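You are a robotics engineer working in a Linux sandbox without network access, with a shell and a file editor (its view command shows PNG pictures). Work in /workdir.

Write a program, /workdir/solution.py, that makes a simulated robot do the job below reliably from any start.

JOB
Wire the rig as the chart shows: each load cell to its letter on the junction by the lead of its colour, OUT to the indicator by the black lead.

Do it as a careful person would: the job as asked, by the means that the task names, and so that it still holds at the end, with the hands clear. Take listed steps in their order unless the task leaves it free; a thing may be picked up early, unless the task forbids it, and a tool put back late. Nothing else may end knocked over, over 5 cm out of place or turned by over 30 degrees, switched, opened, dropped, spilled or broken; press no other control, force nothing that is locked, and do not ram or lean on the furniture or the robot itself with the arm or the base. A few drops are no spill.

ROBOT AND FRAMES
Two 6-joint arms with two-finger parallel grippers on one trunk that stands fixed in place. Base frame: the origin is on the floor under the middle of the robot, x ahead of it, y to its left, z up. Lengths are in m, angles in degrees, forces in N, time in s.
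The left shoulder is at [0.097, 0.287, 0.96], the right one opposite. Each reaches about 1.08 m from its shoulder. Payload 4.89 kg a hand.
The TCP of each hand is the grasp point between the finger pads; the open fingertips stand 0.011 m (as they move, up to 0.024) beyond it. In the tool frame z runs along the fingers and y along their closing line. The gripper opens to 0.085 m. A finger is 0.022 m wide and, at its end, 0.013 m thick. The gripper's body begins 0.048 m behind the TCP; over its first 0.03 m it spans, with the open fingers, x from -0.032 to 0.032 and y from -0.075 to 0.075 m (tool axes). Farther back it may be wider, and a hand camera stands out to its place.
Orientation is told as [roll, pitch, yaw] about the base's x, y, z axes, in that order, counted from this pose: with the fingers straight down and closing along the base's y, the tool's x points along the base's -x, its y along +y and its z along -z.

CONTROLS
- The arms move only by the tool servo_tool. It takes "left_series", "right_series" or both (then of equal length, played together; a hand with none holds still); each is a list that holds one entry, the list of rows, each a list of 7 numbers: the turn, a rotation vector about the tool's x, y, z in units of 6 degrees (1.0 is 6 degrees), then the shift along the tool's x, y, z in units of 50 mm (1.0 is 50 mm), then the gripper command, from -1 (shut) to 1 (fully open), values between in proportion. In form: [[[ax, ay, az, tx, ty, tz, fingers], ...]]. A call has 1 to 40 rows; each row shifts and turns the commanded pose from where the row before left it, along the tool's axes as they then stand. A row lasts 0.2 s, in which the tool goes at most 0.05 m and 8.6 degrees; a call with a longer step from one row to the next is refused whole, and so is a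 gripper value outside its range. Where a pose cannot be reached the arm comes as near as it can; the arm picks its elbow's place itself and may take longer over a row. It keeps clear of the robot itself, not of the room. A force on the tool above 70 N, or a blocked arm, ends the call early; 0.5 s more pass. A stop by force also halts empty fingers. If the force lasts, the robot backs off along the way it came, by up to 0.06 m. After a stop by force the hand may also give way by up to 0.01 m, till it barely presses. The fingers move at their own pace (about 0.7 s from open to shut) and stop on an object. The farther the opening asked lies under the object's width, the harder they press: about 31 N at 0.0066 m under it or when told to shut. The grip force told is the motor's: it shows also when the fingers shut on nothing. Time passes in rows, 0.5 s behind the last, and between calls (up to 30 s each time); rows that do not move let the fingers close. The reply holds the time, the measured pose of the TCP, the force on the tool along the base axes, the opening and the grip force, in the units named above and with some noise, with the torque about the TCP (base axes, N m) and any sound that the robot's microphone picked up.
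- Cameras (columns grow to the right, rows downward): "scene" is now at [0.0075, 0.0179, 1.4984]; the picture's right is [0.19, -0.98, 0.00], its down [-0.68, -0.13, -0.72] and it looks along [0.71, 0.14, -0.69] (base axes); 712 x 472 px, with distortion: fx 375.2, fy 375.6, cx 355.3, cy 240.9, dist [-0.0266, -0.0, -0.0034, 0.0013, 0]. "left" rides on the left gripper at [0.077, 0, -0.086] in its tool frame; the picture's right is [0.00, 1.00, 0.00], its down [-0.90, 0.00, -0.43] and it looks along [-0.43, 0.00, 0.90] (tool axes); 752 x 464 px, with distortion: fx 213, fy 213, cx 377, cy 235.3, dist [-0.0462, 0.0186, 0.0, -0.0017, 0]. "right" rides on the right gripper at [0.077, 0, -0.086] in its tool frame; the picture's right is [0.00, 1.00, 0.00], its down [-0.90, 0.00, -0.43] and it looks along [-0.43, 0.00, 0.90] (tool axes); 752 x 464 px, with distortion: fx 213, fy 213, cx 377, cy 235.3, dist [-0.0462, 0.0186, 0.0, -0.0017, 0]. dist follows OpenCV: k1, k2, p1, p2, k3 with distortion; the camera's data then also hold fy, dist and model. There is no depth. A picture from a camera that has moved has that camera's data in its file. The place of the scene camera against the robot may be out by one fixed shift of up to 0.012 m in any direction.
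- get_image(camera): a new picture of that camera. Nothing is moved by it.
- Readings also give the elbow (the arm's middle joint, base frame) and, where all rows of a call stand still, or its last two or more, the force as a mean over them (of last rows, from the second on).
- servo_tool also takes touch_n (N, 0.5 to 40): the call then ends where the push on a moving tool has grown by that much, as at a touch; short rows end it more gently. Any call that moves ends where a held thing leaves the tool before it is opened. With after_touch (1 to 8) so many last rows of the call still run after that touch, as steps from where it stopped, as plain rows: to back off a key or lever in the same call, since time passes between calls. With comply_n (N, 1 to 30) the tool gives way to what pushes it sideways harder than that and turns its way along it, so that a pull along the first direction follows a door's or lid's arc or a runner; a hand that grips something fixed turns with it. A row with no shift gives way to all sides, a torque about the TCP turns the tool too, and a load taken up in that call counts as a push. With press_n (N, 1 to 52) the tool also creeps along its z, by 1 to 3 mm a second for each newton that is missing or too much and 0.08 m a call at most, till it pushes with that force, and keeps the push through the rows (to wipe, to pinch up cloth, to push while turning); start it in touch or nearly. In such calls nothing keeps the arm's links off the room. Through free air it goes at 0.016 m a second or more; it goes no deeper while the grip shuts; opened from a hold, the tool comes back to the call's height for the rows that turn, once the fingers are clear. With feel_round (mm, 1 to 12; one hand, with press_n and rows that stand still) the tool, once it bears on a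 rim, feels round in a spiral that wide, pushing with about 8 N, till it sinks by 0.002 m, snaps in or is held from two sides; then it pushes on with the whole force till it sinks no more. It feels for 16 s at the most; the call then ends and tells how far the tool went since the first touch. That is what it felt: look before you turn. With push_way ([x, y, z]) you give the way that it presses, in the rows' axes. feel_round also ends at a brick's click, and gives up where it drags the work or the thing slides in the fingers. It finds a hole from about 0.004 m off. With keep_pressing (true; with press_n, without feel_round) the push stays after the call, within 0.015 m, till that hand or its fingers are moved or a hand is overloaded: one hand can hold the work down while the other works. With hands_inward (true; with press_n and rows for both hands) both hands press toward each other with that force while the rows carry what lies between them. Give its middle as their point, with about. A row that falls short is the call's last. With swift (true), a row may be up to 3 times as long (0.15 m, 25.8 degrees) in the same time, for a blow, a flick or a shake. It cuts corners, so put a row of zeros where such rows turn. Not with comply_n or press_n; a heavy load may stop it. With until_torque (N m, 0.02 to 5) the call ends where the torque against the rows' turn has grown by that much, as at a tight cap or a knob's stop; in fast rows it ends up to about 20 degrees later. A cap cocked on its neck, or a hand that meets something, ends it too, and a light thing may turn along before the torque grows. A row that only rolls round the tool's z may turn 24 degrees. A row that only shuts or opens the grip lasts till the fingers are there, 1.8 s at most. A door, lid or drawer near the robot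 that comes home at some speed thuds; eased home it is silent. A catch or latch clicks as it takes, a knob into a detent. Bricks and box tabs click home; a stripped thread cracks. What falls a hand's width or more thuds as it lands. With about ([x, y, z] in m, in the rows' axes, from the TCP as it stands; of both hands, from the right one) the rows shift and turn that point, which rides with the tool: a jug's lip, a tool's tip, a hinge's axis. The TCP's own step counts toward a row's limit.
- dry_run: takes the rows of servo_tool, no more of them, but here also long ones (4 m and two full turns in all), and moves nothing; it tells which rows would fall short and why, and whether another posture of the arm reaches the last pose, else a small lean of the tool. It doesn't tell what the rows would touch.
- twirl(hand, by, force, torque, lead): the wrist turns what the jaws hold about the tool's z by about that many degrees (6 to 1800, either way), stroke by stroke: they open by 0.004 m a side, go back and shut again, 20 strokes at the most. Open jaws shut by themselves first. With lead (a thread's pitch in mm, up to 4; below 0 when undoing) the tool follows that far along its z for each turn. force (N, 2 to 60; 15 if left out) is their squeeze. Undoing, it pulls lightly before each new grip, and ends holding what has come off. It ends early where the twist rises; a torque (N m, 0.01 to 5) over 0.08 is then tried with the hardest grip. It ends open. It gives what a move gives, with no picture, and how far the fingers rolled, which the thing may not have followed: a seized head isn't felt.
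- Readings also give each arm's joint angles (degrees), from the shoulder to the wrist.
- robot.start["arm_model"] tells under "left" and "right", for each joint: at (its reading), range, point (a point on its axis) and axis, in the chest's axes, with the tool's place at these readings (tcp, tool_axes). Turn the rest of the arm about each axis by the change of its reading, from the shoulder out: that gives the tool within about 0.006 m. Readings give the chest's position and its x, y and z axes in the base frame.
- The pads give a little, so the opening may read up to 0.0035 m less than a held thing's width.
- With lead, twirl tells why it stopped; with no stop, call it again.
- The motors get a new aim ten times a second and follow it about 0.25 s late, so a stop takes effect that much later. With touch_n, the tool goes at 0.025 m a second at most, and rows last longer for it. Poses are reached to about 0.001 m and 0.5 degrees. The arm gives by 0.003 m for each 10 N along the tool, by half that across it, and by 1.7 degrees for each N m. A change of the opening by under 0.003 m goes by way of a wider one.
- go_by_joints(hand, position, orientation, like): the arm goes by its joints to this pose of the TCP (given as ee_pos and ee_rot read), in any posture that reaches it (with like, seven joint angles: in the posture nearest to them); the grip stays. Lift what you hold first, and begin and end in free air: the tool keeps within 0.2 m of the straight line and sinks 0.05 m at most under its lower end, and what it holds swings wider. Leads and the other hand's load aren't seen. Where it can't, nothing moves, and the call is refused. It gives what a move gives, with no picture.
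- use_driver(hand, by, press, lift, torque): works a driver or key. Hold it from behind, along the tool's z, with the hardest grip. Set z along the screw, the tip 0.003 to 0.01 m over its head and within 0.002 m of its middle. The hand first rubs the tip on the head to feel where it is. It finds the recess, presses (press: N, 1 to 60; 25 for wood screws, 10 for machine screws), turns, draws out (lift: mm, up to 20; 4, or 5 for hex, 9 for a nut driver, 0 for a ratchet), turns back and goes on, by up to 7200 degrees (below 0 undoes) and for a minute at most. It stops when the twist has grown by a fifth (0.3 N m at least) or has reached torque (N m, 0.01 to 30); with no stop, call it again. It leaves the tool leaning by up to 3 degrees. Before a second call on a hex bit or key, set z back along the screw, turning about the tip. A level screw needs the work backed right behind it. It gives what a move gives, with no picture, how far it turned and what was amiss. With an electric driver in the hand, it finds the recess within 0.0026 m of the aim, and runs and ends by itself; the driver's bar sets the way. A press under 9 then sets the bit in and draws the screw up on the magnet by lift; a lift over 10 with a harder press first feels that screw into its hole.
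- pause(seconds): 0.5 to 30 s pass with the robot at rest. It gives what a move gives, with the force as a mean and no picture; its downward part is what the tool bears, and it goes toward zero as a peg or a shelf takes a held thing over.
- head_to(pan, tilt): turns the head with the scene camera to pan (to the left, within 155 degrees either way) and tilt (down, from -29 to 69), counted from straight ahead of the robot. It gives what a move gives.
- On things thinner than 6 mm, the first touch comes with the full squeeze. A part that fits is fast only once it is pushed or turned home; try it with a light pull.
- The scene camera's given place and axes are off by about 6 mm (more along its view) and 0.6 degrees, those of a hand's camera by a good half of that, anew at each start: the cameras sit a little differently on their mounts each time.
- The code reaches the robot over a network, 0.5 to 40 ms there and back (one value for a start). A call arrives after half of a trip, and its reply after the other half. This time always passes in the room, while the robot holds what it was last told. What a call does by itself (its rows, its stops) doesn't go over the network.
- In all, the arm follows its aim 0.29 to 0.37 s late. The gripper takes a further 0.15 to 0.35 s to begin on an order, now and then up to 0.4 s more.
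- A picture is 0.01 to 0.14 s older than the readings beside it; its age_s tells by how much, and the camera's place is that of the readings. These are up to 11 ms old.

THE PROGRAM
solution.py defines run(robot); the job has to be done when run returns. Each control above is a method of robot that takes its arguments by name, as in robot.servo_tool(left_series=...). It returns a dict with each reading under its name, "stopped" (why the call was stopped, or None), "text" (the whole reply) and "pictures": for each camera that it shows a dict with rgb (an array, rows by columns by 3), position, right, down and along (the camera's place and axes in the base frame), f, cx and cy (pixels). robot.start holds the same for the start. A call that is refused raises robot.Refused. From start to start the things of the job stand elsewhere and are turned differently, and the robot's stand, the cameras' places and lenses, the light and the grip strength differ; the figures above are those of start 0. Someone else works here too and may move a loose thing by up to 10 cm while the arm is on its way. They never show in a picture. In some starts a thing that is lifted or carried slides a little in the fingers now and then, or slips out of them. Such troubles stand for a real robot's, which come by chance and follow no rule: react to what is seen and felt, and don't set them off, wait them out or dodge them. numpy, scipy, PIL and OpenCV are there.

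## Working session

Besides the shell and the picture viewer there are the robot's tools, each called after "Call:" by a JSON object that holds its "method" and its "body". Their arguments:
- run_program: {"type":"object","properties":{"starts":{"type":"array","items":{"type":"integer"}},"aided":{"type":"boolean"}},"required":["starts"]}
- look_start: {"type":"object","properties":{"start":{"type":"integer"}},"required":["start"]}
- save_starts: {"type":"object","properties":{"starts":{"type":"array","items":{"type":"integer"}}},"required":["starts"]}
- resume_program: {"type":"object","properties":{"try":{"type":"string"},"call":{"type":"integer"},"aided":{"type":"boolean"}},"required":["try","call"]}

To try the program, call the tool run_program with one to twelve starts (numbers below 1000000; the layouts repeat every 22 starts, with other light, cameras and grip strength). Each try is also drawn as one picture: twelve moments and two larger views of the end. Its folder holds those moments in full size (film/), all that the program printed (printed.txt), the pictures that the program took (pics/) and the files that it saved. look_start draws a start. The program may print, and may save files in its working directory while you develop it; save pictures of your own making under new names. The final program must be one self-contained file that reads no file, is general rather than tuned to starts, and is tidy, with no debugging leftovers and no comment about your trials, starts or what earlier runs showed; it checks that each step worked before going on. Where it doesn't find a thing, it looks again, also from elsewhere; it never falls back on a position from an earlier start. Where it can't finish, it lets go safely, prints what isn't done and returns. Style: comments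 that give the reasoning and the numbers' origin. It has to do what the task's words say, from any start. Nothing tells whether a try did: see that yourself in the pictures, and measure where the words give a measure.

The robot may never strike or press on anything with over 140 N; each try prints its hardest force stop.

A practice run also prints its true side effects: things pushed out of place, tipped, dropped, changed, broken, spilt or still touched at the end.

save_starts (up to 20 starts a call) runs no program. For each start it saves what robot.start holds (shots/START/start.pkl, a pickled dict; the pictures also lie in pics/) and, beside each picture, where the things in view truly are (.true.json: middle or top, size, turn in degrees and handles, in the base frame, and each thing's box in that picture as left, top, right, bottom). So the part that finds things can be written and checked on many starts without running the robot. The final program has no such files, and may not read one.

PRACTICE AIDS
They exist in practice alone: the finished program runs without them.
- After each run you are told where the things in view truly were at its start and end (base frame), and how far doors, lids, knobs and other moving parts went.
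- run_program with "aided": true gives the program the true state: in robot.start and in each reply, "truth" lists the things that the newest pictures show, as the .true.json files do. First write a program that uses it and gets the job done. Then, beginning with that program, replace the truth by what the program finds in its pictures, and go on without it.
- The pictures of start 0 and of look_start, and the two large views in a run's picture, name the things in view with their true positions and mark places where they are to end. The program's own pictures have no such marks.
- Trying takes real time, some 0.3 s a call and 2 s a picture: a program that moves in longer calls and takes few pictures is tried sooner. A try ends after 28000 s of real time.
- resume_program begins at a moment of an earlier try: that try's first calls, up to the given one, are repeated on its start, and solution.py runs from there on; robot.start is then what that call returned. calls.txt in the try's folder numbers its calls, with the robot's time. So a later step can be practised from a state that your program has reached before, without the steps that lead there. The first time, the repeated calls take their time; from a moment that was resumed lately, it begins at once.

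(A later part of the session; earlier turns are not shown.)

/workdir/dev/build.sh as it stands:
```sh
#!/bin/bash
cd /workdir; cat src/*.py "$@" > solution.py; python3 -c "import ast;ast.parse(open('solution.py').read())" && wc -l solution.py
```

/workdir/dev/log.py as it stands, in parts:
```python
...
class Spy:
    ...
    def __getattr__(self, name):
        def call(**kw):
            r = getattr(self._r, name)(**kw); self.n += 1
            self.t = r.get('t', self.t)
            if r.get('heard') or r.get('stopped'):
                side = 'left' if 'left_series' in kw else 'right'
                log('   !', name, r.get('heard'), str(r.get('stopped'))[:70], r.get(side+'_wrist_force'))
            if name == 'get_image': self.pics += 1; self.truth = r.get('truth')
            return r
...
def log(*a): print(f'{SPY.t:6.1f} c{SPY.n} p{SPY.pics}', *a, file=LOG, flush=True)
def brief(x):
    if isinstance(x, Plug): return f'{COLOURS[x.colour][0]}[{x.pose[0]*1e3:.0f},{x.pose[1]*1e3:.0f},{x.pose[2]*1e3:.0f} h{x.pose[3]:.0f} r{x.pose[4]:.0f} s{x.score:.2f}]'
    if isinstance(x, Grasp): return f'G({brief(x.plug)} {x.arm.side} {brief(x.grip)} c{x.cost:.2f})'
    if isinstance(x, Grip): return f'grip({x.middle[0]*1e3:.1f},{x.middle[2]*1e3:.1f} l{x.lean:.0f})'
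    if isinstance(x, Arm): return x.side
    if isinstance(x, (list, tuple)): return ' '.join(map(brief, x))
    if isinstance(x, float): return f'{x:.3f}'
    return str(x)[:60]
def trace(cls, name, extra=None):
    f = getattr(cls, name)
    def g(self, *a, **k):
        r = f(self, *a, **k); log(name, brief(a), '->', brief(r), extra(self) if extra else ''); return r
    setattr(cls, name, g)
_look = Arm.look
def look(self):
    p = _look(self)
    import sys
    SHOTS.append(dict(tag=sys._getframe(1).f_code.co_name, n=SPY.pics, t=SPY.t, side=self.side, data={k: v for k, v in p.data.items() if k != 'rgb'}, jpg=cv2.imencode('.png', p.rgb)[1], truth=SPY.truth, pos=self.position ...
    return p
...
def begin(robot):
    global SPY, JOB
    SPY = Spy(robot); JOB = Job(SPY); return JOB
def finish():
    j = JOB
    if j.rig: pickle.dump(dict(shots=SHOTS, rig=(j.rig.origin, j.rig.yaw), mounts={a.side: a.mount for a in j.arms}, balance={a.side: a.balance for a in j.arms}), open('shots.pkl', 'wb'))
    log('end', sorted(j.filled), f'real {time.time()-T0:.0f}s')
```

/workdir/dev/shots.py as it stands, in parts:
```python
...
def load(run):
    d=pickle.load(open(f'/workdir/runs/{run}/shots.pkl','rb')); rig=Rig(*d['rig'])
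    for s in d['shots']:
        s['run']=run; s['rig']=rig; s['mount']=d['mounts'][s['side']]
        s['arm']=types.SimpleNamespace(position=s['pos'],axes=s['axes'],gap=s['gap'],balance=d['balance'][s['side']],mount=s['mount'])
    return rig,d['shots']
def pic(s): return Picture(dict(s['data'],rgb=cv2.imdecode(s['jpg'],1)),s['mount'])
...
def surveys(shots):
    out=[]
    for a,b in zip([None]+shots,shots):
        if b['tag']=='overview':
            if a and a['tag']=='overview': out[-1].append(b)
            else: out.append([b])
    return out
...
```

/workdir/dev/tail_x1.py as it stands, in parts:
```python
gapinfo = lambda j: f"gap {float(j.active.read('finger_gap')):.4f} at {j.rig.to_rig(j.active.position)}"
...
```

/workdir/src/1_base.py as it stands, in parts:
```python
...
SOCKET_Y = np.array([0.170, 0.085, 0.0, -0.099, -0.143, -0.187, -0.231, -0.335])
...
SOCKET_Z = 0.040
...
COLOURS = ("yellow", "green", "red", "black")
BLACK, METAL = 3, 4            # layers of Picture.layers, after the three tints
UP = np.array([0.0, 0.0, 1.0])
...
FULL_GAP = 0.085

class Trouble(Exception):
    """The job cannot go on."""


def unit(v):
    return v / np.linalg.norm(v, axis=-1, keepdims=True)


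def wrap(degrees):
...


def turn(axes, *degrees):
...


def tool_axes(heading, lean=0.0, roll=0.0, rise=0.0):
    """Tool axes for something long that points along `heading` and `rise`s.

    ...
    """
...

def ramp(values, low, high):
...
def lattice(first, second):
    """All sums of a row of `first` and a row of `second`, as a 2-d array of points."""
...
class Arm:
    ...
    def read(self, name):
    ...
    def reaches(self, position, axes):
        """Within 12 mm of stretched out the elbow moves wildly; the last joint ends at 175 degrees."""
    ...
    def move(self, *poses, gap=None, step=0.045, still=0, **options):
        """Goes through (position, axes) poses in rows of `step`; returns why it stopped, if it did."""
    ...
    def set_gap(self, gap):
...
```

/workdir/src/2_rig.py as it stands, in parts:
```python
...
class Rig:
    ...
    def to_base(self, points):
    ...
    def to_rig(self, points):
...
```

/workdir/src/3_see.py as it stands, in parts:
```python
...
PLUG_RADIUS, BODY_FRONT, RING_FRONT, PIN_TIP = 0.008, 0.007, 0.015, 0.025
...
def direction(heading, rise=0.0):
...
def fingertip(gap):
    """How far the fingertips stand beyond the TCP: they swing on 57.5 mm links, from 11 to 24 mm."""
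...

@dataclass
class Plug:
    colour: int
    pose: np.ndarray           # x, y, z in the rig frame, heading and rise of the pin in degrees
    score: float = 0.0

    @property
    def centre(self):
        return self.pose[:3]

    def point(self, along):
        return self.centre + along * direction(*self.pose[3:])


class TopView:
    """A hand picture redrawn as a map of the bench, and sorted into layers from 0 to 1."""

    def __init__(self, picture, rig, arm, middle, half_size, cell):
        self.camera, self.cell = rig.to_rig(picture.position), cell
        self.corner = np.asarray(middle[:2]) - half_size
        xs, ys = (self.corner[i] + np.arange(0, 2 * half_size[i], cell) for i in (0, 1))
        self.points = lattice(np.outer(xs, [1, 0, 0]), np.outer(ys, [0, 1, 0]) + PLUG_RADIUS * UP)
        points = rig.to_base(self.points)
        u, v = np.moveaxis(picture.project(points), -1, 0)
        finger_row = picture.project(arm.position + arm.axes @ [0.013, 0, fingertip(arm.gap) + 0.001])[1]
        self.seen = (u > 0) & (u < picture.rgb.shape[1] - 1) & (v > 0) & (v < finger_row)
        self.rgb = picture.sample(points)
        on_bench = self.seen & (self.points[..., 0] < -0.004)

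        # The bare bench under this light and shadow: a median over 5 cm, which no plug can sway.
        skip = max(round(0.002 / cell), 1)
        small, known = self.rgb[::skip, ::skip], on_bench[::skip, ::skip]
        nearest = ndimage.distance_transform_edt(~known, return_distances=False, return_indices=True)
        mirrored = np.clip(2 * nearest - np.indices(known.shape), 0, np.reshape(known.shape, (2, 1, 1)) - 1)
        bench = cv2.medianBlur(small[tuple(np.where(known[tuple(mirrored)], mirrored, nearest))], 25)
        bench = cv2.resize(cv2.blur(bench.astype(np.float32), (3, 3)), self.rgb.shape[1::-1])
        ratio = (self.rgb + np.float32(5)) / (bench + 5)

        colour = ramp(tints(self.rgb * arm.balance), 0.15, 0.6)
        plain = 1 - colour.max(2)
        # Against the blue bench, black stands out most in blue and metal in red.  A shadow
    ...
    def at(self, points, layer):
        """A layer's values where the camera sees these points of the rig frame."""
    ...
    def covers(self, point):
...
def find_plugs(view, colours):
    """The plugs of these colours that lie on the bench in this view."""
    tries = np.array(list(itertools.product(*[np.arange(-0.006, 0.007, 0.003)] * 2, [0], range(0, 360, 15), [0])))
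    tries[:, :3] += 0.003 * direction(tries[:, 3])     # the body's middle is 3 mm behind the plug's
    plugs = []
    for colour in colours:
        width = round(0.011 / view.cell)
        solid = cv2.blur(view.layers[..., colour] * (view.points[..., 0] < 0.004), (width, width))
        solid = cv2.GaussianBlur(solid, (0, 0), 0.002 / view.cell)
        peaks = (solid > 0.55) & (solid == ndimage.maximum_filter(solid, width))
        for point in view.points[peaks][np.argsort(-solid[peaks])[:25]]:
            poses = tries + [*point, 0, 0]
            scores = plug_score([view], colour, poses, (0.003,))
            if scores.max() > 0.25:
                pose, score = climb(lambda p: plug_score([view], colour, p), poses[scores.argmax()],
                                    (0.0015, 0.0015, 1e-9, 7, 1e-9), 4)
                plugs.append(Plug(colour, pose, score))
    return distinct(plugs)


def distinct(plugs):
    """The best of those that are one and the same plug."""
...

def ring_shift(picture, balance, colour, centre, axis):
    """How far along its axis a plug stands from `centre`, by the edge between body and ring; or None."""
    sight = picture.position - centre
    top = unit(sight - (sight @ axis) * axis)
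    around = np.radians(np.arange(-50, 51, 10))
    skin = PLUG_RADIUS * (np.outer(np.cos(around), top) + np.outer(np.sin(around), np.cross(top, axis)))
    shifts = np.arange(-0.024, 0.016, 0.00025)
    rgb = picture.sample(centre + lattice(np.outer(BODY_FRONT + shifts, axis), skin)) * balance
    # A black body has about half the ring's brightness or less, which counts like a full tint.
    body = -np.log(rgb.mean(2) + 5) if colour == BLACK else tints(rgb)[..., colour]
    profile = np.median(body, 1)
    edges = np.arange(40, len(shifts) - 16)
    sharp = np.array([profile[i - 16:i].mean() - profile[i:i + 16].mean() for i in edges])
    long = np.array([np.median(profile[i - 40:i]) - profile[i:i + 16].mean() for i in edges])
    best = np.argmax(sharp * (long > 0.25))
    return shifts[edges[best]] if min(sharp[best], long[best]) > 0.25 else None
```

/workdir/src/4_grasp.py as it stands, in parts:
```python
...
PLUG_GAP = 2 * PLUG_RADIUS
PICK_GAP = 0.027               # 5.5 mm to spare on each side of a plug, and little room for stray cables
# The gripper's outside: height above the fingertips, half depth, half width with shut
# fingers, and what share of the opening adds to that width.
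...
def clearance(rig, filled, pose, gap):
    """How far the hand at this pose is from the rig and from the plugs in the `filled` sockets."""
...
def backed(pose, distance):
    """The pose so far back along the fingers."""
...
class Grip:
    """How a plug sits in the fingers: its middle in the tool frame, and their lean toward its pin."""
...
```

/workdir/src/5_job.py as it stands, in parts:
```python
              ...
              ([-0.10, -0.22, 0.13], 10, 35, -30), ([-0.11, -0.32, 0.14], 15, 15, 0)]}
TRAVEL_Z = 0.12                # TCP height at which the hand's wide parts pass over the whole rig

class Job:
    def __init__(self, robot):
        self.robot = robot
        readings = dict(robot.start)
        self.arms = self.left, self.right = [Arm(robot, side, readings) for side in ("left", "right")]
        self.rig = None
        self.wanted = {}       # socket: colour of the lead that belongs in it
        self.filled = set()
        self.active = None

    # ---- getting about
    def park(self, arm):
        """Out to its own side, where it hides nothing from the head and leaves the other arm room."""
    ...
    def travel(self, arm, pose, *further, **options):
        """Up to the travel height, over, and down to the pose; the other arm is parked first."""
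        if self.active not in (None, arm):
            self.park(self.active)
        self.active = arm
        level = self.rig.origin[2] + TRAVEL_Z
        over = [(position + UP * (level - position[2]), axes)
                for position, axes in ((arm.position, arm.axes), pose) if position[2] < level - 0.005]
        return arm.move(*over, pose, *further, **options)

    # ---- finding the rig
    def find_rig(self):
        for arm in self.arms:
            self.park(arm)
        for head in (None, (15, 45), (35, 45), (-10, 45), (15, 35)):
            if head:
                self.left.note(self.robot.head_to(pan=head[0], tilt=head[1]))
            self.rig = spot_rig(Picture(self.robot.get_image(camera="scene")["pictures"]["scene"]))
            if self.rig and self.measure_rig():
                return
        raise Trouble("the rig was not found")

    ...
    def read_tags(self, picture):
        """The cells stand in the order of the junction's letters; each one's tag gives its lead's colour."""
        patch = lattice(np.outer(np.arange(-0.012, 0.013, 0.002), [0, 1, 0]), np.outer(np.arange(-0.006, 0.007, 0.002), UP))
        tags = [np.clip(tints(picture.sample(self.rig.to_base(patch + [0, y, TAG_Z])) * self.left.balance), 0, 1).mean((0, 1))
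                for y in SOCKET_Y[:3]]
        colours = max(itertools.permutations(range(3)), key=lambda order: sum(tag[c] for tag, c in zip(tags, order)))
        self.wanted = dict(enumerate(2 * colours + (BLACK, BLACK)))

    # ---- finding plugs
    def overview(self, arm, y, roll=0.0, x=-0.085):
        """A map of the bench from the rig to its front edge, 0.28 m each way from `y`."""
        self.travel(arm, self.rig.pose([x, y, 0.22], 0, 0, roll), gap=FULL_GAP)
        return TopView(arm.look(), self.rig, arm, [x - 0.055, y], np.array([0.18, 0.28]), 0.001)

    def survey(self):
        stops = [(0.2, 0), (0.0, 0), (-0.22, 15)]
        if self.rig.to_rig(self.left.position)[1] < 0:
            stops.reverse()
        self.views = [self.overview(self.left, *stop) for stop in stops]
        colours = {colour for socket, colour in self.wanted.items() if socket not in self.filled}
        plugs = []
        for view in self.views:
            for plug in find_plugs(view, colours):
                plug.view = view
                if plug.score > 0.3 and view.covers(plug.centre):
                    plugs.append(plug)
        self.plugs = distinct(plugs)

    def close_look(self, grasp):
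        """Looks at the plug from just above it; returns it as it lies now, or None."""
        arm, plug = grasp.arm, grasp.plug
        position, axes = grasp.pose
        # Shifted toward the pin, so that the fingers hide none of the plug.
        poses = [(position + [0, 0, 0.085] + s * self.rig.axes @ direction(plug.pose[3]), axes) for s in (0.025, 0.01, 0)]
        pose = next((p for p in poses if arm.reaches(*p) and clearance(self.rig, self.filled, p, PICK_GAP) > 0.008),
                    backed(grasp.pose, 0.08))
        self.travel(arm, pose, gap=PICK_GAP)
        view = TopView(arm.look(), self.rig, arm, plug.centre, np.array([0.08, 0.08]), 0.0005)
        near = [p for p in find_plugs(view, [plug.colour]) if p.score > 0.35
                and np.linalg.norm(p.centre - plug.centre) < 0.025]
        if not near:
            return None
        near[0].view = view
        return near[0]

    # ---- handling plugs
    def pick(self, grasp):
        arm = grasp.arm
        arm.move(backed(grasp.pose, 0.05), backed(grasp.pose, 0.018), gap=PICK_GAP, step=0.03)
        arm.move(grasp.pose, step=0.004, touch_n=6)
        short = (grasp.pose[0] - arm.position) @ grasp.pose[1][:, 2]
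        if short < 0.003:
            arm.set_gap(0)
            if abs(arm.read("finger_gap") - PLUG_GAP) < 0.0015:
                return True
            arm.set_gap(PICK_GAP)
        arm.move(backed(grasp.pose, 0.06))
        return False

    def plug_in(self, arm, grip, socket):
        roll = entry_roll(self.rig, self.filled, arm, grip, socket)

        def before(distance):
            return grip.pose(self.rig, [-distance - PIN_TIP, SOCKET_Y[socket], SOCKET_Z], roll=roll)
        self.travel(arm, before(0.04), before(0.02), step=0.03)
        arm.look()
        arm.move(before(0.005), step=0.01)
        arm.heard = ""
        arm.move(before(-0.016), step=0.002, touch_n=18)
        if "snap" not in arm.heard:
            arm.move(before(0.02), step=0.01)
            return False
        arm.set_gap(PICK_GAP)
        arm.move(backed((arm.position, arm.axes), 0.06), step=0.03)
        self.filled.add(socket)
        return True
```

```bash
cd /workdir && python3 - <<'E'
s=open('src/3_see.py').read()
s=s.replace("def ring_shift(picture, balance, colour, centre, axis):","def ring_shift(picture, balance, colour, centre, axis, most):")
s=s.replace('''by the edge between body and ring; or None."""''','''from -14 mm to `most`; None if there is none.

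    It is told by the edge between the body and the metal ring.
    """''')
s=s.replace("shifts = np.arange(-0.024, 0.016, 0.00025)","shifts = np.arange(-0.024, most + 0.004, 0.00025)")
s=s.replace("""    score: float = 0.0

    @property""","""    score: float = 0.0
    view: object = None        # the TopView that shows what lies round it

    @property""")
s=s.replace("plugs.append(Plug(colour, pose, score))","plugs.append(Plug(colour, pose, score, view))")
s=s.replace("        self.camera, self.cell = rig.to_rig(picture.position), cell\n","        self.picture, self.balance = picture, arm.balance\n        self.camera, self.cell = rig.to_rig(picture.position), cell\n")
open('src/3_see.py','w').write(s)
s=open('src/1_base.py').read()
s=s.replace('''class Trouble(Exception):
    """The job cannot go on."""
''','''class Trouble(Exception):
    """The job cannot go on."""


class Setback(Exception):
    """A step did not work out; the hand lets go, and the bench is looked at anew."""
''')
open('src/1_base.py','w').write(s)

s=open('src/4_grasp.py').read()
s=s[:s.index("@dataclass\nclass Grasp:")]+'''@dataclass
class Grasp:
    plug: Plug
    arm: Arm
    grip: Grip
    pose: tuple
    landing: np.ndarray        # where, from the pose, the fingers come down before they slide in
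    cost: float


def clutter(plug, along):
    """The share of the fingers' way that other things lie in; a cable across it makes about 0.15."""
    if plug.view is None:
        return 0.0
    side = np.arange(0.0115, PICK_GAP / 2 + 0.012, 0.001)
    points = lattice(np.outer(np.concatenate([-side, side]), direction(plug.pose[3] + 90)),
                     [plug.point(along + s) for s in np.arange(-0.013, 0.0135, 0.001)])
    return plug.view.at(points, plug.view.things).mean()


def grasps(rig, filled, arm, plug):
    """The ways for this arm to take this plug by its sides, the best first.

    Where something lies across it, the fingers come down ahead of it or astride
    its cable and slide along it, which shoves the other thing out of their way.
    """
    crowding = {s / 1000: clutter(plug, s / 1000) for s in range(-60, 61, 4)}
    along = min((-0.008, -0.004, 0.0), key=lambda s: crowding[s] + 2 * abs(s + 0.004))
    slides = sorted((20 * crowding[s] + (s != along) * (0.6 + 8 * abs(s - along)), s - along) for s in crowding)
    tips = np.array([(x, y, fingertip(PLUG_GAP)) for x in (-0.011, 0.011) for y in (-0.02, 0.02)])
    found = []
    for lean, roll in itertools.product((0, 10, 20), (0, -5, 5, -10, 10)):
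        axes = tool_axes(plug.pose[3], lean, roll, plug.pose[4])
        # The fingers go as far down round the plug as the bench lets their lowest corner.
        depth = max((plug.point(along)[2] + (tips @ axes[2]).min() - 0.0004) / axes[2, 2], 0.014)
        overlap = fingertip(PLUG_GAP) - depth
        grip = Grip(depth * UP - along * direction(180, lean), lean)
        pose = grip.pose(rig, plug.centre, *plug.pose[3:], roll)
        if overlap < 0.002 or not (arm.reaches(*pose) and arm.reaches(*backed(pose, 0.08))):
            continue
        room = min(clearance(rig, filled, backed(pose, d), PICK_GAP) for d in (0, 0.02))
        for cost, slide in slides if room > 0.003 else ():
            landing = slide * rig.axes @ direction(plug.pose[3])
            if not slide or all(arm.reaches(*p) and clearance(rig, filled, p, PICK_GAP) > 0.003
                                for p in (backed((pose[0] + landing, pose[1]), d) for d in (0, 0.03))):
                cost += 0.5 * ramp(-overlap, -0.006, -0.002) + 0.5 * ramp(-room, -0.01, -0.003)
                found.append(Grasp(plug, arm, grip, pose, landing, cost + 0.01 * abs(lean - 10) + 0.01 * abs(roll)))
                break
    return sorted(found, key=lambda grasp: grasp.cost)


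def entry_roll(rig, filled, arm, grip, socket):
    """The roll with which the arm can push a plug so gripped into this socket, or None."""
    for roll in (0, -10, 10, -20, 20):
        pose = grip.pose(rig, [-RING_FRONT, SOCKET_Y[socket], SOCKET_Z], roll=roll)
        if (arm.reaches(*pose) and arm.reaches(*backed(pose, 0.07))
                and clearance(rig, filled, pose, PICK_GAP) > 0.003):
            return roll
    return None


def pinches(rig, filled, arm, plug):
    """Poses from which a wide-open hand that faces the rig can pinch a plug, however that lies.

    Such a hold is only good for moving the plug.  Fingers that close along it
    must stay above its pin and boot (11 mm high), and meet its ends' upper rims.
    """
    for heading, lean, back in itertools.product((0, -25, 25, -50, 50), (20, 30), (0.0, 0.006)):
        lengthwise = abs(np.sin(np.radians(plug.pose[3] - heading))) > 0.75
        tip = plug.centre - back * direction(heading) + UP * (0.003 if lengthwise else -0.003)
        pose = backed(rig.pose(tip, heading, lean), fingertip(0.029 if lengthwise else PLUG_GAP))
        if (arm.reaches(*pose) and arm.reaches(*backed(pose, 0.08)) and min(
                clearance(rig, filled, backed(pose, d), gap) for d in (0, 0.025) for gap in (PINCH_GAP, 0.03)) > 0.002):
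            yield pose


'''
s=s.replace("# The gripper's outside:","PINCH_GAP = 0.056              # spans a plug from the pin's tip to the boot's end\n# The gripper's outside:")
open('src/4_grasp.py','w').write(s)

s=open('src/5_job.py').read()
s=s[:s.index("    # ---- finding plugs")]
s=s.replace('''        self.active = None

    # ---- getting''','''        self.active = None     # the arm that is not parked
        self.views, self.plugs = [], []
        self.tried = []        # (kind of step, place of its plug), to try something else after a failure

    # ---- getting''')
s=s.replace('''        return arm.move(*over, pose, *further, **options)
''','''        return arm.move(*over, pose, *further, **options)

    def carry(self, arm, *poses, **options):
        if arm.move(*poses, **options) or arm.read("finger_gap") < 0.011:
            raise Setback("the plug slipped out or was held back")

    def let_go(self, arm):
        """Opens just enough to free a plug and draws back, so as not to sweep its neighbours."""
        if arm.gap == 0:
            arm.set_gap(min(max(arm.read("finger_gap") + 0.011, PICK_GAP), FULL_GAP))
        if self.rig.to_rig(arm.position)[2] < 0.08:
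            arm.move(backed((arm.position, arm.axes), 0.06), step=0.03)
''')
s=s.replace("TRAVEL_Z = 0.12 ","MOST_STEPS = 45                # eight steps do the job if nothing goes wrong\nTRAVEL_Z = 0.12 ")
s+='''    # ---- finding plugs
    def free(self, colour):
        return [socket for socket, wanted in self.wanted.items() if wanted == colour and socket not in self.filled]

    def overview(self, arm, x, y, roll=0.0):
        """A map of the bench from the rig to its front edge, 0.28 m each way from `y`."""
        self.travel(arm, self.rig.pose([x, y, 0.22], 0, 0, roll), gap=FULL_GAP)
        return TopView(arm.look(), self.rig, arm, [-0.14, y], np.array([0.18, 0.28]), 0.001)

    def seat(self, socket, views):
        """How far (m) the right plug stands out of this socket, or None if it isn't there."""
        shifts = [ring_shift(view.picture, view.balance, self.wanted[socket],
                             self.rig.to_base([-RING_FRONT, SOCKET_Y[socket], SOCKET_Z]), self.rig.axes[:, 0], 0.003)
                  for view in views if abs(view.camera[1] - SOCKET_Y[socket]) < 0.25]
        return min((-shift for shift in shifts if shift is not None and shift > -0.011), default=None)

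    def survey(self, wide=False):
        """Looks over the bench: which plugs are home, and where the others lie."""
        stops = [(self.left, -0.085, 0.2), (self.left, -0.085, 0.0), (self.left, -0.085, -0.22, 15)]
        if wide:
            stops = [(self.left, -0.1, 0.42), (self.left, -0.15, 0.1), (self.left, -0.15, -0.1), *stops,
                     (self.right, -0.1, -0.42)]
        elif self.rig.to_rig(self.left.position)[1] < 0:
            stops.reverse()
        self.views = [self.overview(*stop) for stop in stops]
        plugs = []
        for socket, colour in self.wanted.items():
            out = self.seat(socket, self.views)
            if socket in self.filled and (out is None or out > 0.003):
                # A cable may just hide it: look from one side before calling it out.
                out = self.seat(socket, [self.overview(self.left, -0.12, max(SOCKET_Y[socket] + 0.08, -0.2), 12)])
                if out is None or out > 0.003:
                    self.filled.remove(socket)
            if socket not in self.filled and out is not None:
                plugs.append(self.plug_at(socket, out))
        colours = [colour for colour in range(len(COLOURS)) if self.free(colour)]
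        # Plugs in their sockets stand 3 cm higher than lying ones, and so seem to lie inside the rig.
        plugs += [plug for view in self.views for plug in find_plugs(view, colours)
                  if plug.score > 0.28 and plug.centre[0] < -0.005 and view.covers(plug.centre)]
        self.plugs = [[plug for plug in distinct(plugs) if plug.colour == colour][:len(self.free(colour))]
                      for colour in range(len(COLOURS))]

    def plug_at(self, socket, out=0.0):
        return Plug(self.wanted[socket], np.array([-RING_FRONT - out, SOCKET_Y[socket], SOCKET_Z, 0, 0]), 1.0)

    def close_look(self, grasp):
        """Looks at the plug from just above it, since it may have been moved; returns it as it lies now."""
        arm, plug = grasp.arm, grasp.plug
        position, axes = grasp.pose
        # Shifted toward the pin, so that the fingers hide none of the plug.
        poses = [(position + 0.085 * UP + s * self.rig.axes @ direction(plug.pose[3]), axes) for s in (0.025, 0.01, 0)]
        pose = next((p for p in poses if arm.reaches(*p) and clearance(self.rig, self.filled, p, PICK_GAP) > 0.008),
                    backed(grasp.pose, 0.08))
        self.travel(arm, pose, gap=PICK_GAP)
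        if plug.view is None:
            return plug
        view = TopView(arm.look(), self.rig, arm, plug.centre, np.array([0.085, 0.085]), 0.0005)
        for seen in find_plugs(view, [plug.colour]):
            if seen.score > 0.28 and np.linalg.norm(seen.centre - plug.centre) < 0.012:
                return seen
        raise Setback("the plug is no longer there")

    # ---- choosing
    def way(self, plug, socket, arms):
        """The best grasp by which one of the arms can bring this plug home to this socket, or None."""
        others = {k for k in self.filled if np.linalg.norm(self.plug_at(k).centre - plug.centre) > 0.01}
        for arm in arms:
            for grasp in grasps(self.rig, others, arm, plug):
                if entry_roll(self.rig, others, arm, grasp.grip, socket) is not None:
                    return grasp
        return None

    def clear_spots(self, near, distance, anchor):
        """Places for a plug, with their cost: bare, about so far from `near`, and in reach of its other end."""
        spots = []
        for x, y in itertools.product(np.arange(-0.19, -0.08, 0.02), np.arange(-0.42, 0.43, 0.02)):
            spot = np.array([x, y, PLUG_RADIUS])
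            # The shortest lead is 0.39 m long; 0.3 m leaves it room to bend.
            if anchor is None or np.linalg.norm(spot - self.plug_at(anchor).centre) < 0.3:
                view = min(self.views, key=lambda view: abs(view.camera[1] - y))
                disc = spot + np.arange(0.002, 0.04, 0.002)[:, None, None] * direction(np.arange(0, 360, 10.0))
                spots.append((8 * view.at(disc, view.things).mean()
                              + 6 * abs(np.linalg.norm((spot - near)[:2]) - distance), spot))
        return sorted(spots, key=lambda item: item[0])

    def anchor(self, colour):
        return next((socket for socket in self.filled if self.wanted[socket] == colour), None)

    def steps(self, colour):
        """What can be done for this lead: (cost, kind, plug, arguments)."""
        plugs, free, anchor = self.plugs[colour], self.free(colour), self.anchor(colour)
        for plug in plugs:
            for socket in free:
                grasp = self.way(plug, socket, self.arms)
                if grasp:
                    # Of two plugs side by side, the left one goes to the left socket: else the lead
                    # is wound into a loop, which can spring open and fling the loose plug about.
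                    crossed = any(((other.centre - plug.centre) @ direction(plug.pose[3] + 90) > 0) == (socket == free[0])
                                  for other in plugs if other is not plug)
                    yield grasp.cost + 0.8 * crossed + 0.3 * (grasp.arm is self.right), self.connect, plug, (grasp, socket)
            for arm in self.arms if plug.view else ():
                poses = list(pinches(self.rig, self.filled, arm, plug))
                if poses:
                    pose = poses[3 * self.tries(self.fetch, plug) % len(poses)]
                    yield 3, self.fetch, plug, (arm, pose, plug)
                    break
        for plug, socket in ([(self.plug_at(anchor), anchor)] if anchor is not None else
                             itertools.product(plugs, free[:1])):
            grasp = self.way(plug, socket, self.arms)
            if grasp:
                yield 5 + grasp.cost, self.lay_anew, plug, (grasp, socket)

    def tries(self, kind, plug):
        return sum(kind == other and np.linalg.norm(plug.centre - place) < 0.02 for other, place in self.tried)

    def choose(self):
        """The next step: the cells' leads before the black one, as the job lists them."""
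        for colours in (range(BLACK), [BLACK]):
            options = []
            for colour in filter(self.free, colours):
                # A lead once begun is finished first.  Else the one nearest to the rig
                # begins, since those that are plugged in arch over that part of the bench.
                urge = 4 if self.anchor(colour) is not None else 5 * max((p.centre[0] for p in self.plugs[colour]), default=0)
                options += [(cost - urge + 1.6 * self.tries(kind, plug), kind, plug, arguments)
                            for cost, kind, plug, arguments in self.steps(colour) if self.tries(kind, plug) < 5]
            if options:
                return min(options, key=lambda option: option[0])[1:]
        return None

    # ---- handling plugs
    def come_down(self, arm, pose):
        """The last 2 cm go gently, in case a finger lands on something."""
        arm.move(backed(pose, 0.05), backed(pose, 0.02), step=0.03)
        arm.move(pose, step=0.004, touch_n=8)
        return np.linalg.norm(pose[0] - arm.position)

    def pick(self, grasp, socket):
        """Takes the plug up and returns its Grip."""
        arm = grasp.arm
        grasp = self.way(self.close_look(grasp), socket, [arm])
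        if not grasp:
            raise Setback("the plug can't be taken as it lies")
        position, axes = grasp.pose
        if grasp.landing.any():
            self.come_down(arm, (position + grasp.landing + 0.001 * UP, axes))
            arm.move((position + 0.001 * UP, axes), step=0.004, touch_n=12)
            arm.move(grasp.pose, touch_n=8)
        else:
            self.come_down(arm, grasp.pose)
        if np.linalg.norm(position - arm.position) > 0.0035:
            raise Setback("something is in the fingers' way")
        arm.set_gap(0)
        if abs(arm.read("finger_gap") - PLUG_GAP) > 0.002:
            raise Setback("the fingers did not close on the plug alone")
        # Backward first, which draws the pin out of a socket or from under a cable.
        in_socket = grasp.plug.view is None
        back = position - 0.022 * self.rig.axes @ direction(grasp.plug.pose[3]) + 0.004 * UP * (not in_socket)
        if not in_socket and not (grasp.landing.any() and clearance(self.rig, self.filled, (back, axes), PLUG_GAP) > 0.003):
            back = position
        self.carry(arm, (back, axes), step=0.006)
        self.carry(arm, backed((back, axes), 0.04), step=0.015)
        return grasp.grip

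    def plug_in(self, arm, grip, socket):
        """Brings the held plug to the socket and pushes it in till it snaps home."""
        roll = entry_roll(self.rig, self.filled, arm, grip, socket)
        colour = self.wanted[socket]

        def before(distance, higher=0.0):
            return grip.pose(self.rig, [-distance - PIN_TIP, SOCKET_Y[socket], SOCKET_Z + higher], roll=roll)
        level = self.rig.origin[2] + TRAVEL_Z
        rise = [(arm.position + UP * (level - arm.position[2]), arm.axes)] if arm.position[2] < level else []
        self.carry(arm, *rise, before(0.05, 0.055), before(0.03), before(0.02), step=0.025)
        centre = arm.position + arm.axes @ grip.middle
        slid = ring_shift(arm.look(), arm.balance, colour, centre, self.rig.axes[:, 0], 0.014)
        self.slid = slid
        if slid is not None:
            for higher in (0.0, -0.0035, 0.0035) if slid > 0 else (0.0, 0.0035, -0.0035):
                self.carry(arm, before(0.004 + max(slid, 0), higher), step=0.006)
                arm.heard = ""
                # The pin goes in 10 mm with about 9 N; the arm gives by 3 mm meanwhile.
                arm.move(before(-0.016 + min(slid, 0), higher), step=0.002, touch_n=18)
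                if "snap" in arm.heard:
                    self.filled.add(socket)
                    return
                self.carry(arm, before(0.008 + max(slid, 0), higher), step=0.006)
            self.carry(arm, before(0.03), step=0.015)
        self.lay_down(arm, grip, socket)
        raise Setback("the plug did not go in")

    def lay_down(self, arm, grip, socket):
        """Puts the held plug on a bare spot near its socket, to take it again from there."""
        for _, spot in self.clear_spots(self.plug_at(socket).centre, 0.1, self.anchor(self.wanted[socket])):
            pose = grip.pose(self.rig, spot)
            if arm.reaches(*pose) and arm.reaches(*backed(pose, 0.1)):
                self.travel(arm, backed(pose, 0.06), step=0.025)
                self.come_down(arm, pose)
                return

    def connect(self, grasp, socket):
        self.plug_in(grasp.arm, self.pick(grasp, socket), socket)

    def fetch(self, arm, pose, plug):
        """Moves a plug that can't be taken as it lies to a bare spot where it can."""
        free, heading = self.free(plug.colour), plug.pose[3]
        for (_, spot), swing in itertools.product(self.clear_spots(plug.centre, 0.08, self.anchor(plug.colour))[:25],
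                                                  (0, -40, -80)):
            swing *= np.sign(wrap(heading))
            spin = turn("z", swing)
            goal = self.rig.to_base(spot) + spin @ (pose[0] - self.rig.to_base(plug.centre)), spin @ pose[1]
            moved = Plug(plug.colour, np.array([*spot, heading + swing, 0]))
            if (abs(wrap(heading + swing)) < 125 and arm.reaches(*goal)
                    and clearance(self.rig, self.filled, goal, PINCH_GAP) > 0.005
                    and all(self.way(moved, socket, self.arms) for socket in free)):
                break
        else:
            raise Setback("there is no room for the plug")
        self.travel(arm, backed(pose, 0.08), gap=PINCH_GAP)
        if self.come_down(arm, pose) > 0.008:
            raise Setback("something is in the fingers' way")
        arm.set_gap(0)
        # Straight out from the rig first, under the plugs and cables that stand out of it.
        out = arm.position + 0.004 * UP - max(plug.centre[0] + 0.07, 0) * self.rig.axes[:, 0]
        self.carry(arm, (out, pose[1]), (goal[0] + 0.008 * UP, goal[1]), step=0.01)
        arm.move(goal, step=0.004, touch_n=6)

    def lay_anew(self, grasp, socket):
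        """Lifts the whole lead by one plug, lays the other on a bare spot, and plugs the first in."""
        arm, colour = grasp.arm, grasp.plug.colour
        self.filled.discard(socket)
        grip = self.pick(grasp, socket)
        plans = [(cost, spot, k) for k in self.free(colour) if entry_roll(self.rig, self.filled, arm, grip, k) is not None
                 for cost, spot in self.clear_spots(self.plug_at(k).centre, 0.24, k) if -0.16 < spot[0] < -0.12]
        if plans:
            _, spot, socket = min(plans, key=lambda plan: plan[0])
            here = np.array([-0.14, self.rig.to_rig(arm.position)[1], 0])
            toward = np.array([-0.12, SOCKET_Y[socket], 0]) - spot
            # The longest lead hangs 0.5 m; the pin points up so that the cable hangs clear of the hand.
            path = [(here + 0.14 * UP, 0), (here + 0.54 * UP, 50), (spot + 0.53 * UP, 50), (spot + 0.43 * UP, 50),
                    (spot + 0.6 * toward + 0.33 * UP, 35), (spot + toward + 0.18 * UP, 0)]
            self.carry(arm, backed((arm.position, arm.axes), 0.05),
                       *[grip.pose(self.rig, point, 0, rise) for point, rise in path], step=0.015)
        self.plug_in(arm, grip, socket)

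    def wire(self):
        self.find_rig()
        for _ in range(MOST_STEPS):
            self.survey()
            if len(self.filled) == len(self.wanted):
                return
            if any(len(plugs) < len(self.free(colour)) for colour, plugs in enumerate(self.plugs[:BLACK])) or not self.choose():
                self.survey(wide=True)
            step = self.choose()
            if not step:
                raise Trouble("no loose plug can be taken")
            kind, plug, arguments = step
            self.tried.append((kind, plug.centre))
            try:
                kind(*arguments)
            except Setback as setback:
                print(f"{COLOURS[plug.colour]} lead: {setback}")
            self.let_go(self.active)
        raise Trouble("too many steps failed")


'''
open('src/5_job.py','w').write(s)
s=open('dev/log.py').read()
s=s.replace("""        r = f(self, *a, **k); log(name, brief(a), '->', brief(r), extra(self) if extra else ''); return r
""","""        if before: log('>>', name, brief(a))
        try: r = f(self, *a, **k)
        except Setback as e:
            if before: log('XX', name, e, gapinfo(self))
            raise
        if not before: log(name, '->', brief(r) if r is not None else '', extra(self) if extra else '')
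        return r
""").replace("def trace(cls, name, extra=None):","gapinfo = lambda j: f\"gap {float(j.active.read('finger_gap'))*1e3:.1f} at {(j.rig.to_rig(j.active.position)*1e3).round()}\"\ndef trace(cls, name, extra=None, before=False):")
s=s.replace("c{x.cost:.2f})'","c{x.cost:.2f} land{np.linalg.norm(x.landing)*1e3:.0f})'").replace("return str(x)[:60]","if isinstance(x, np.ndarray) and x.ndim > 1: return ''\n    return str(x)[:40]")
s=s.replace("str(r.get('stopped'))[:70]","str(r.get('stopped'))[11:90]")
open('dev/log.py','w').write(s)
E
cat > dev/tail_x2.py <<'E'
print = (lambda p: (lambda *a, **k: p(*a, **k) if k else None))(print)
trace(Job, 'survey', lambda j: brief(j.plugs) + ' F' + ''.join(map(str, sorted(j.filled)))); trace(Job, 'close_look'); trace(Job, 'pick', gapinfo)
trace(Job, 'plug_in', lambda j: f'slid {j.slid} ' + gapinfo(j)); trace(Job, 'lay_down', lambda j: f'slid {j.slid}')
for n in ('connect', 'fetch', 'lay_anew'): trace(Job, n, before=True)
_pi = Job.plug_in
def plug_in(self, arm, grip, socket): arm.grip = grip; return _pi(self, arm, grip, socket)
Job.plug_in = plug_in
MOST_STEPS = 18
def run(robot):
    j = begin(robot)
    try:
        try: j.wire()
        except Trouble as e: log('TROUBLE', e)
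        j.park(j.active)
    except Exception: log(traceback.format_exc())
    finish()
E
dev/build.sh dev/log.py dev/tail_x2.py
cat > tmp/t12.py <<'E'
import sys,time; sys.path.insert(0,'dev')
from shots import *
def fake(run,i):
    rig,shots=load(run); S=surveys(shots)[i]
    st=pickle.load(open('shots/0/start.pkl','rb'))
    j=Job(types.SimpleNamespace(start=st)); j.rig=rig; j.wanted=dict(enumerate([0,1,2,0,1,2,3,3])); j.filled=set(S[0]['filled'])
    it=iter(S*3)
    def ov(arm,x,y,roll=0):
        s=next(it); p=pic(s); return TopView(p,rig,s['arm'],[-0.14,rig.to_rig(s['pos'])[1]],np.array([0.18,0.28]),0.001)
    j.overview=ov; return j
if __name__=='__main__':
  for run,i in [('011_start0',1),('011_start0',5),('011_start3',7),('011_start15',8),('011_start15',0)]:
    j=fake(run,i); t=time.time(); j.survey(); t1=time.time(); c=j.choose(); t2=time.time()
    print(run,i,j.filled,[[p.pose.round(3)[[0,1,3]].tolist() for p in P] for P in j.plugs],f'{t1-t:.1f} {t2-t1:.1f}')
    for col in range(4):
        if j.free(col): print('   ',col,[(round(c,2),k.__name__,p.centre[:2].round(2).tolist(),a[1] if k!=j.fetch else '', a[0].landing.round(3).tolist() if k!=j.fetch and a[0].landing.any() else '') for c,k,p,a in j.steps(col)])
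E
python3 tmp/t12.py
```

```text
1082 solution.py
011_start0 1 {4} [[[-0.231, -0.258, 127.081], [-0.217, -0.246, 135.135]], [[-0.032, -0.205, 67.397]], [[-0.194, 0.068, 56.215], [-0.237, 0.096, 55.765]], [[-0.138, 0.042, 100.231], [-0.087, 0.052, 100.087]]] 1.7 1.2
    0 [(np.float64(0.86), 'connect', [-0.23, -0.26], 0, [-0.017, 0.022, 0.0]), (np.float64(1.66), 'connect', [-0.23, -0.26], 3, [-0.017, 0.022, 0.0]), (3, 'fetch', [-0.23, -0.26], '', ''), (np.float64(1.72), 'connect', [-0.22, -0.25], 0, [-0.025, 0.025, 0.0]), (np.float64(0.92), 'connect', [-0.22, -0.25], 3, [-0.025, 0.025, 0.0]), (3, 'fetch', [-0.22, -0.25], '', ''), (np.float64(5.86), 'lay_anew', [-0.23, -0.26], 0, [-0.017, 0.022, 0.0]), (np.float64(5.92), 'lay_anew', [-0.22, -0.25], 0, [-0.025, 0.025, 0.0])]
    1 [(3, 'fetch', [-0.03, -0.2], '', ''), (np.float64(5.25), 'lay_anew', [-0.02, -0.14], 4, '')]
    2 [(np.float64(0.83), 'connect', [-0.19, 0.07], 2, ''), (np.float64(0.03), 'connect', [-0.19, 0.07], 5, ''), (3, 'fetch', [-0.19, 0.07], '', ''), (np.float64(0.03), 'connect', [-0.24, 0.1], 2, ''), (np.float64(0.83), 'connect', [-0.24, 0.1], 5, ''), (3, 'fetch', [-0.24, 0.1], '', ''), (np.float64(5.03), 'lay_anew', [-0.19, 0.07], 2, ''), (np.float64(5.03), 'lay_anew', [-0.24, 0.1], 2, '')]
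    3 [(np.float64(0.03), 'connect', [-0.14, 0.04], 6, ''), (np.float64(1.14), 'connect', [-0.14, 0.04], 7, ''), (3, 'fetch', [-0.14, 0.04], '', ''), (np.float64(0.83), 'connect', [-0.09, 0.05], 6, ''), (np.float64(0.34), 'connect', [-0.09, 0.05], 7, ''), (3, 'fetch', [-0.09, 0.05], '', ''), (np.float64(5.03), 'lay_anew', [-0.14, 0.04], 6, ''), (np.float64(5.03), 'lay_anew', [-0.09, 0.05], 6, '')]
011_start0 5 {2, 4, 5, 6, 7} [[[-0.23, -0.258, 126.327], [-0.218, -0.247, 135.829]], [[-0.03, -0.205, 67.768]], [], []] 0.7 0.9
    0 [(np.float64(0.85), 'connect', [-0.23, -0.26], 0, [-0.017, 0.023, 0.0]), (np.float64(1.65), 'connect', [-0.23, -0.26], 3, [-0.017, 0.023, 0.0]), (3, 'fetch', [-0.23, -0.26], '', ''), (np.float64(1.72), 'connect', [-0.22, -0.25], 0, [-0.026, 0.025, 0.0]), (np.float64(0.92), 'connect', [-0.22, -0.25], 3, [-0.026, 0.025, 0.0]), (3, 'fetch', [-0.22, -0.25], '', ''), (np.float64(5.85), 'lay_anew', [-0.23, -0.26], 0, [-0.017, 0.023, 0.0]), (np.float64(5.92), 'lay_anew', [-0.22, -0.25], 0, [-0.026, 0.025, 0.0])]
    1 [(np.float64(5.25), 'lay_anew', [-0.02, -0.14], 4, '')]
011_start3 7 {0, 1, 2, 3, 4, 5, 6} [[], [], [], [[-0.063, 0.079, 106.622]]] 0.8 0.2
    3 [(3, 'fetch', [-0.06, 0.08], '', ''), (np.float64(5.25), 'lay_anew', [-0.02, -0.23], 6, '')]Traceback (most recent call last):
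  File "/workdir/tmp/t12.py", line 13, in <module>
    j=fake(run,i); t=time.time(); j.survey(); t1=time.time(); c=j.choose(); t2=time.time()
  File "/workdir/tmp/t12.py", line 4, in fake
    rig,shots=load(run); S=surveys(shots)[i]
                           ~~~~~~~~~~~~~~^^^
IndexError: list index out of range
```

```bash
cd /workdir
cat > dev/sum.sh <<'E'
#!/bin/bash
# usage: sum.sh NNN : one line per start with the sequence of steps
cd /workdir
for d in $(ls -d runs/$1_start* | sort -V); do python3 - $d <<'P'
import sys,re
d=sys.argv[1]; out=''
for l in open(d+'/log.txt'):
    m=re.search(r'>> (\w+) .*?([ygrb])\[',l)
    if m:
        k=m[1][0].replace('c',''); out+=' '+(k.upper()+':' if k else '')+m[2]+(l.split()[-1] if k!='f' else '')+('R' if ' right ' in l else '')+('~' if re.search(r'land[1-9]',l) else '')
    if ' XX ' in l: out+='(X '+' '.join(l.split(' gap')[0].split()[-4:])+')'
    if ' pop' in l: out+='{pop}'
    if 'thud' in l: out+='{thud}'
    if 'TROUBLE' in l or 'Error' in l or 'Refused' in l: out+=' !!'+l.strip()[-50:]
    if ' end ' in l: out+=' => '+('DONE' if '[0, 1, 2, 3, 4, 5, 6, 7]' in l else 'FAIL '+l[l.index('['):l.index(']')+1])+' t'+l.split()[0]+' '+l.split()[-1]
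n=int(d.split('start')[1]); print(f'{n}/{n%22}:',out)
P
done
E
chmod +x dev/sum.sh
```

```text
(no output)
```

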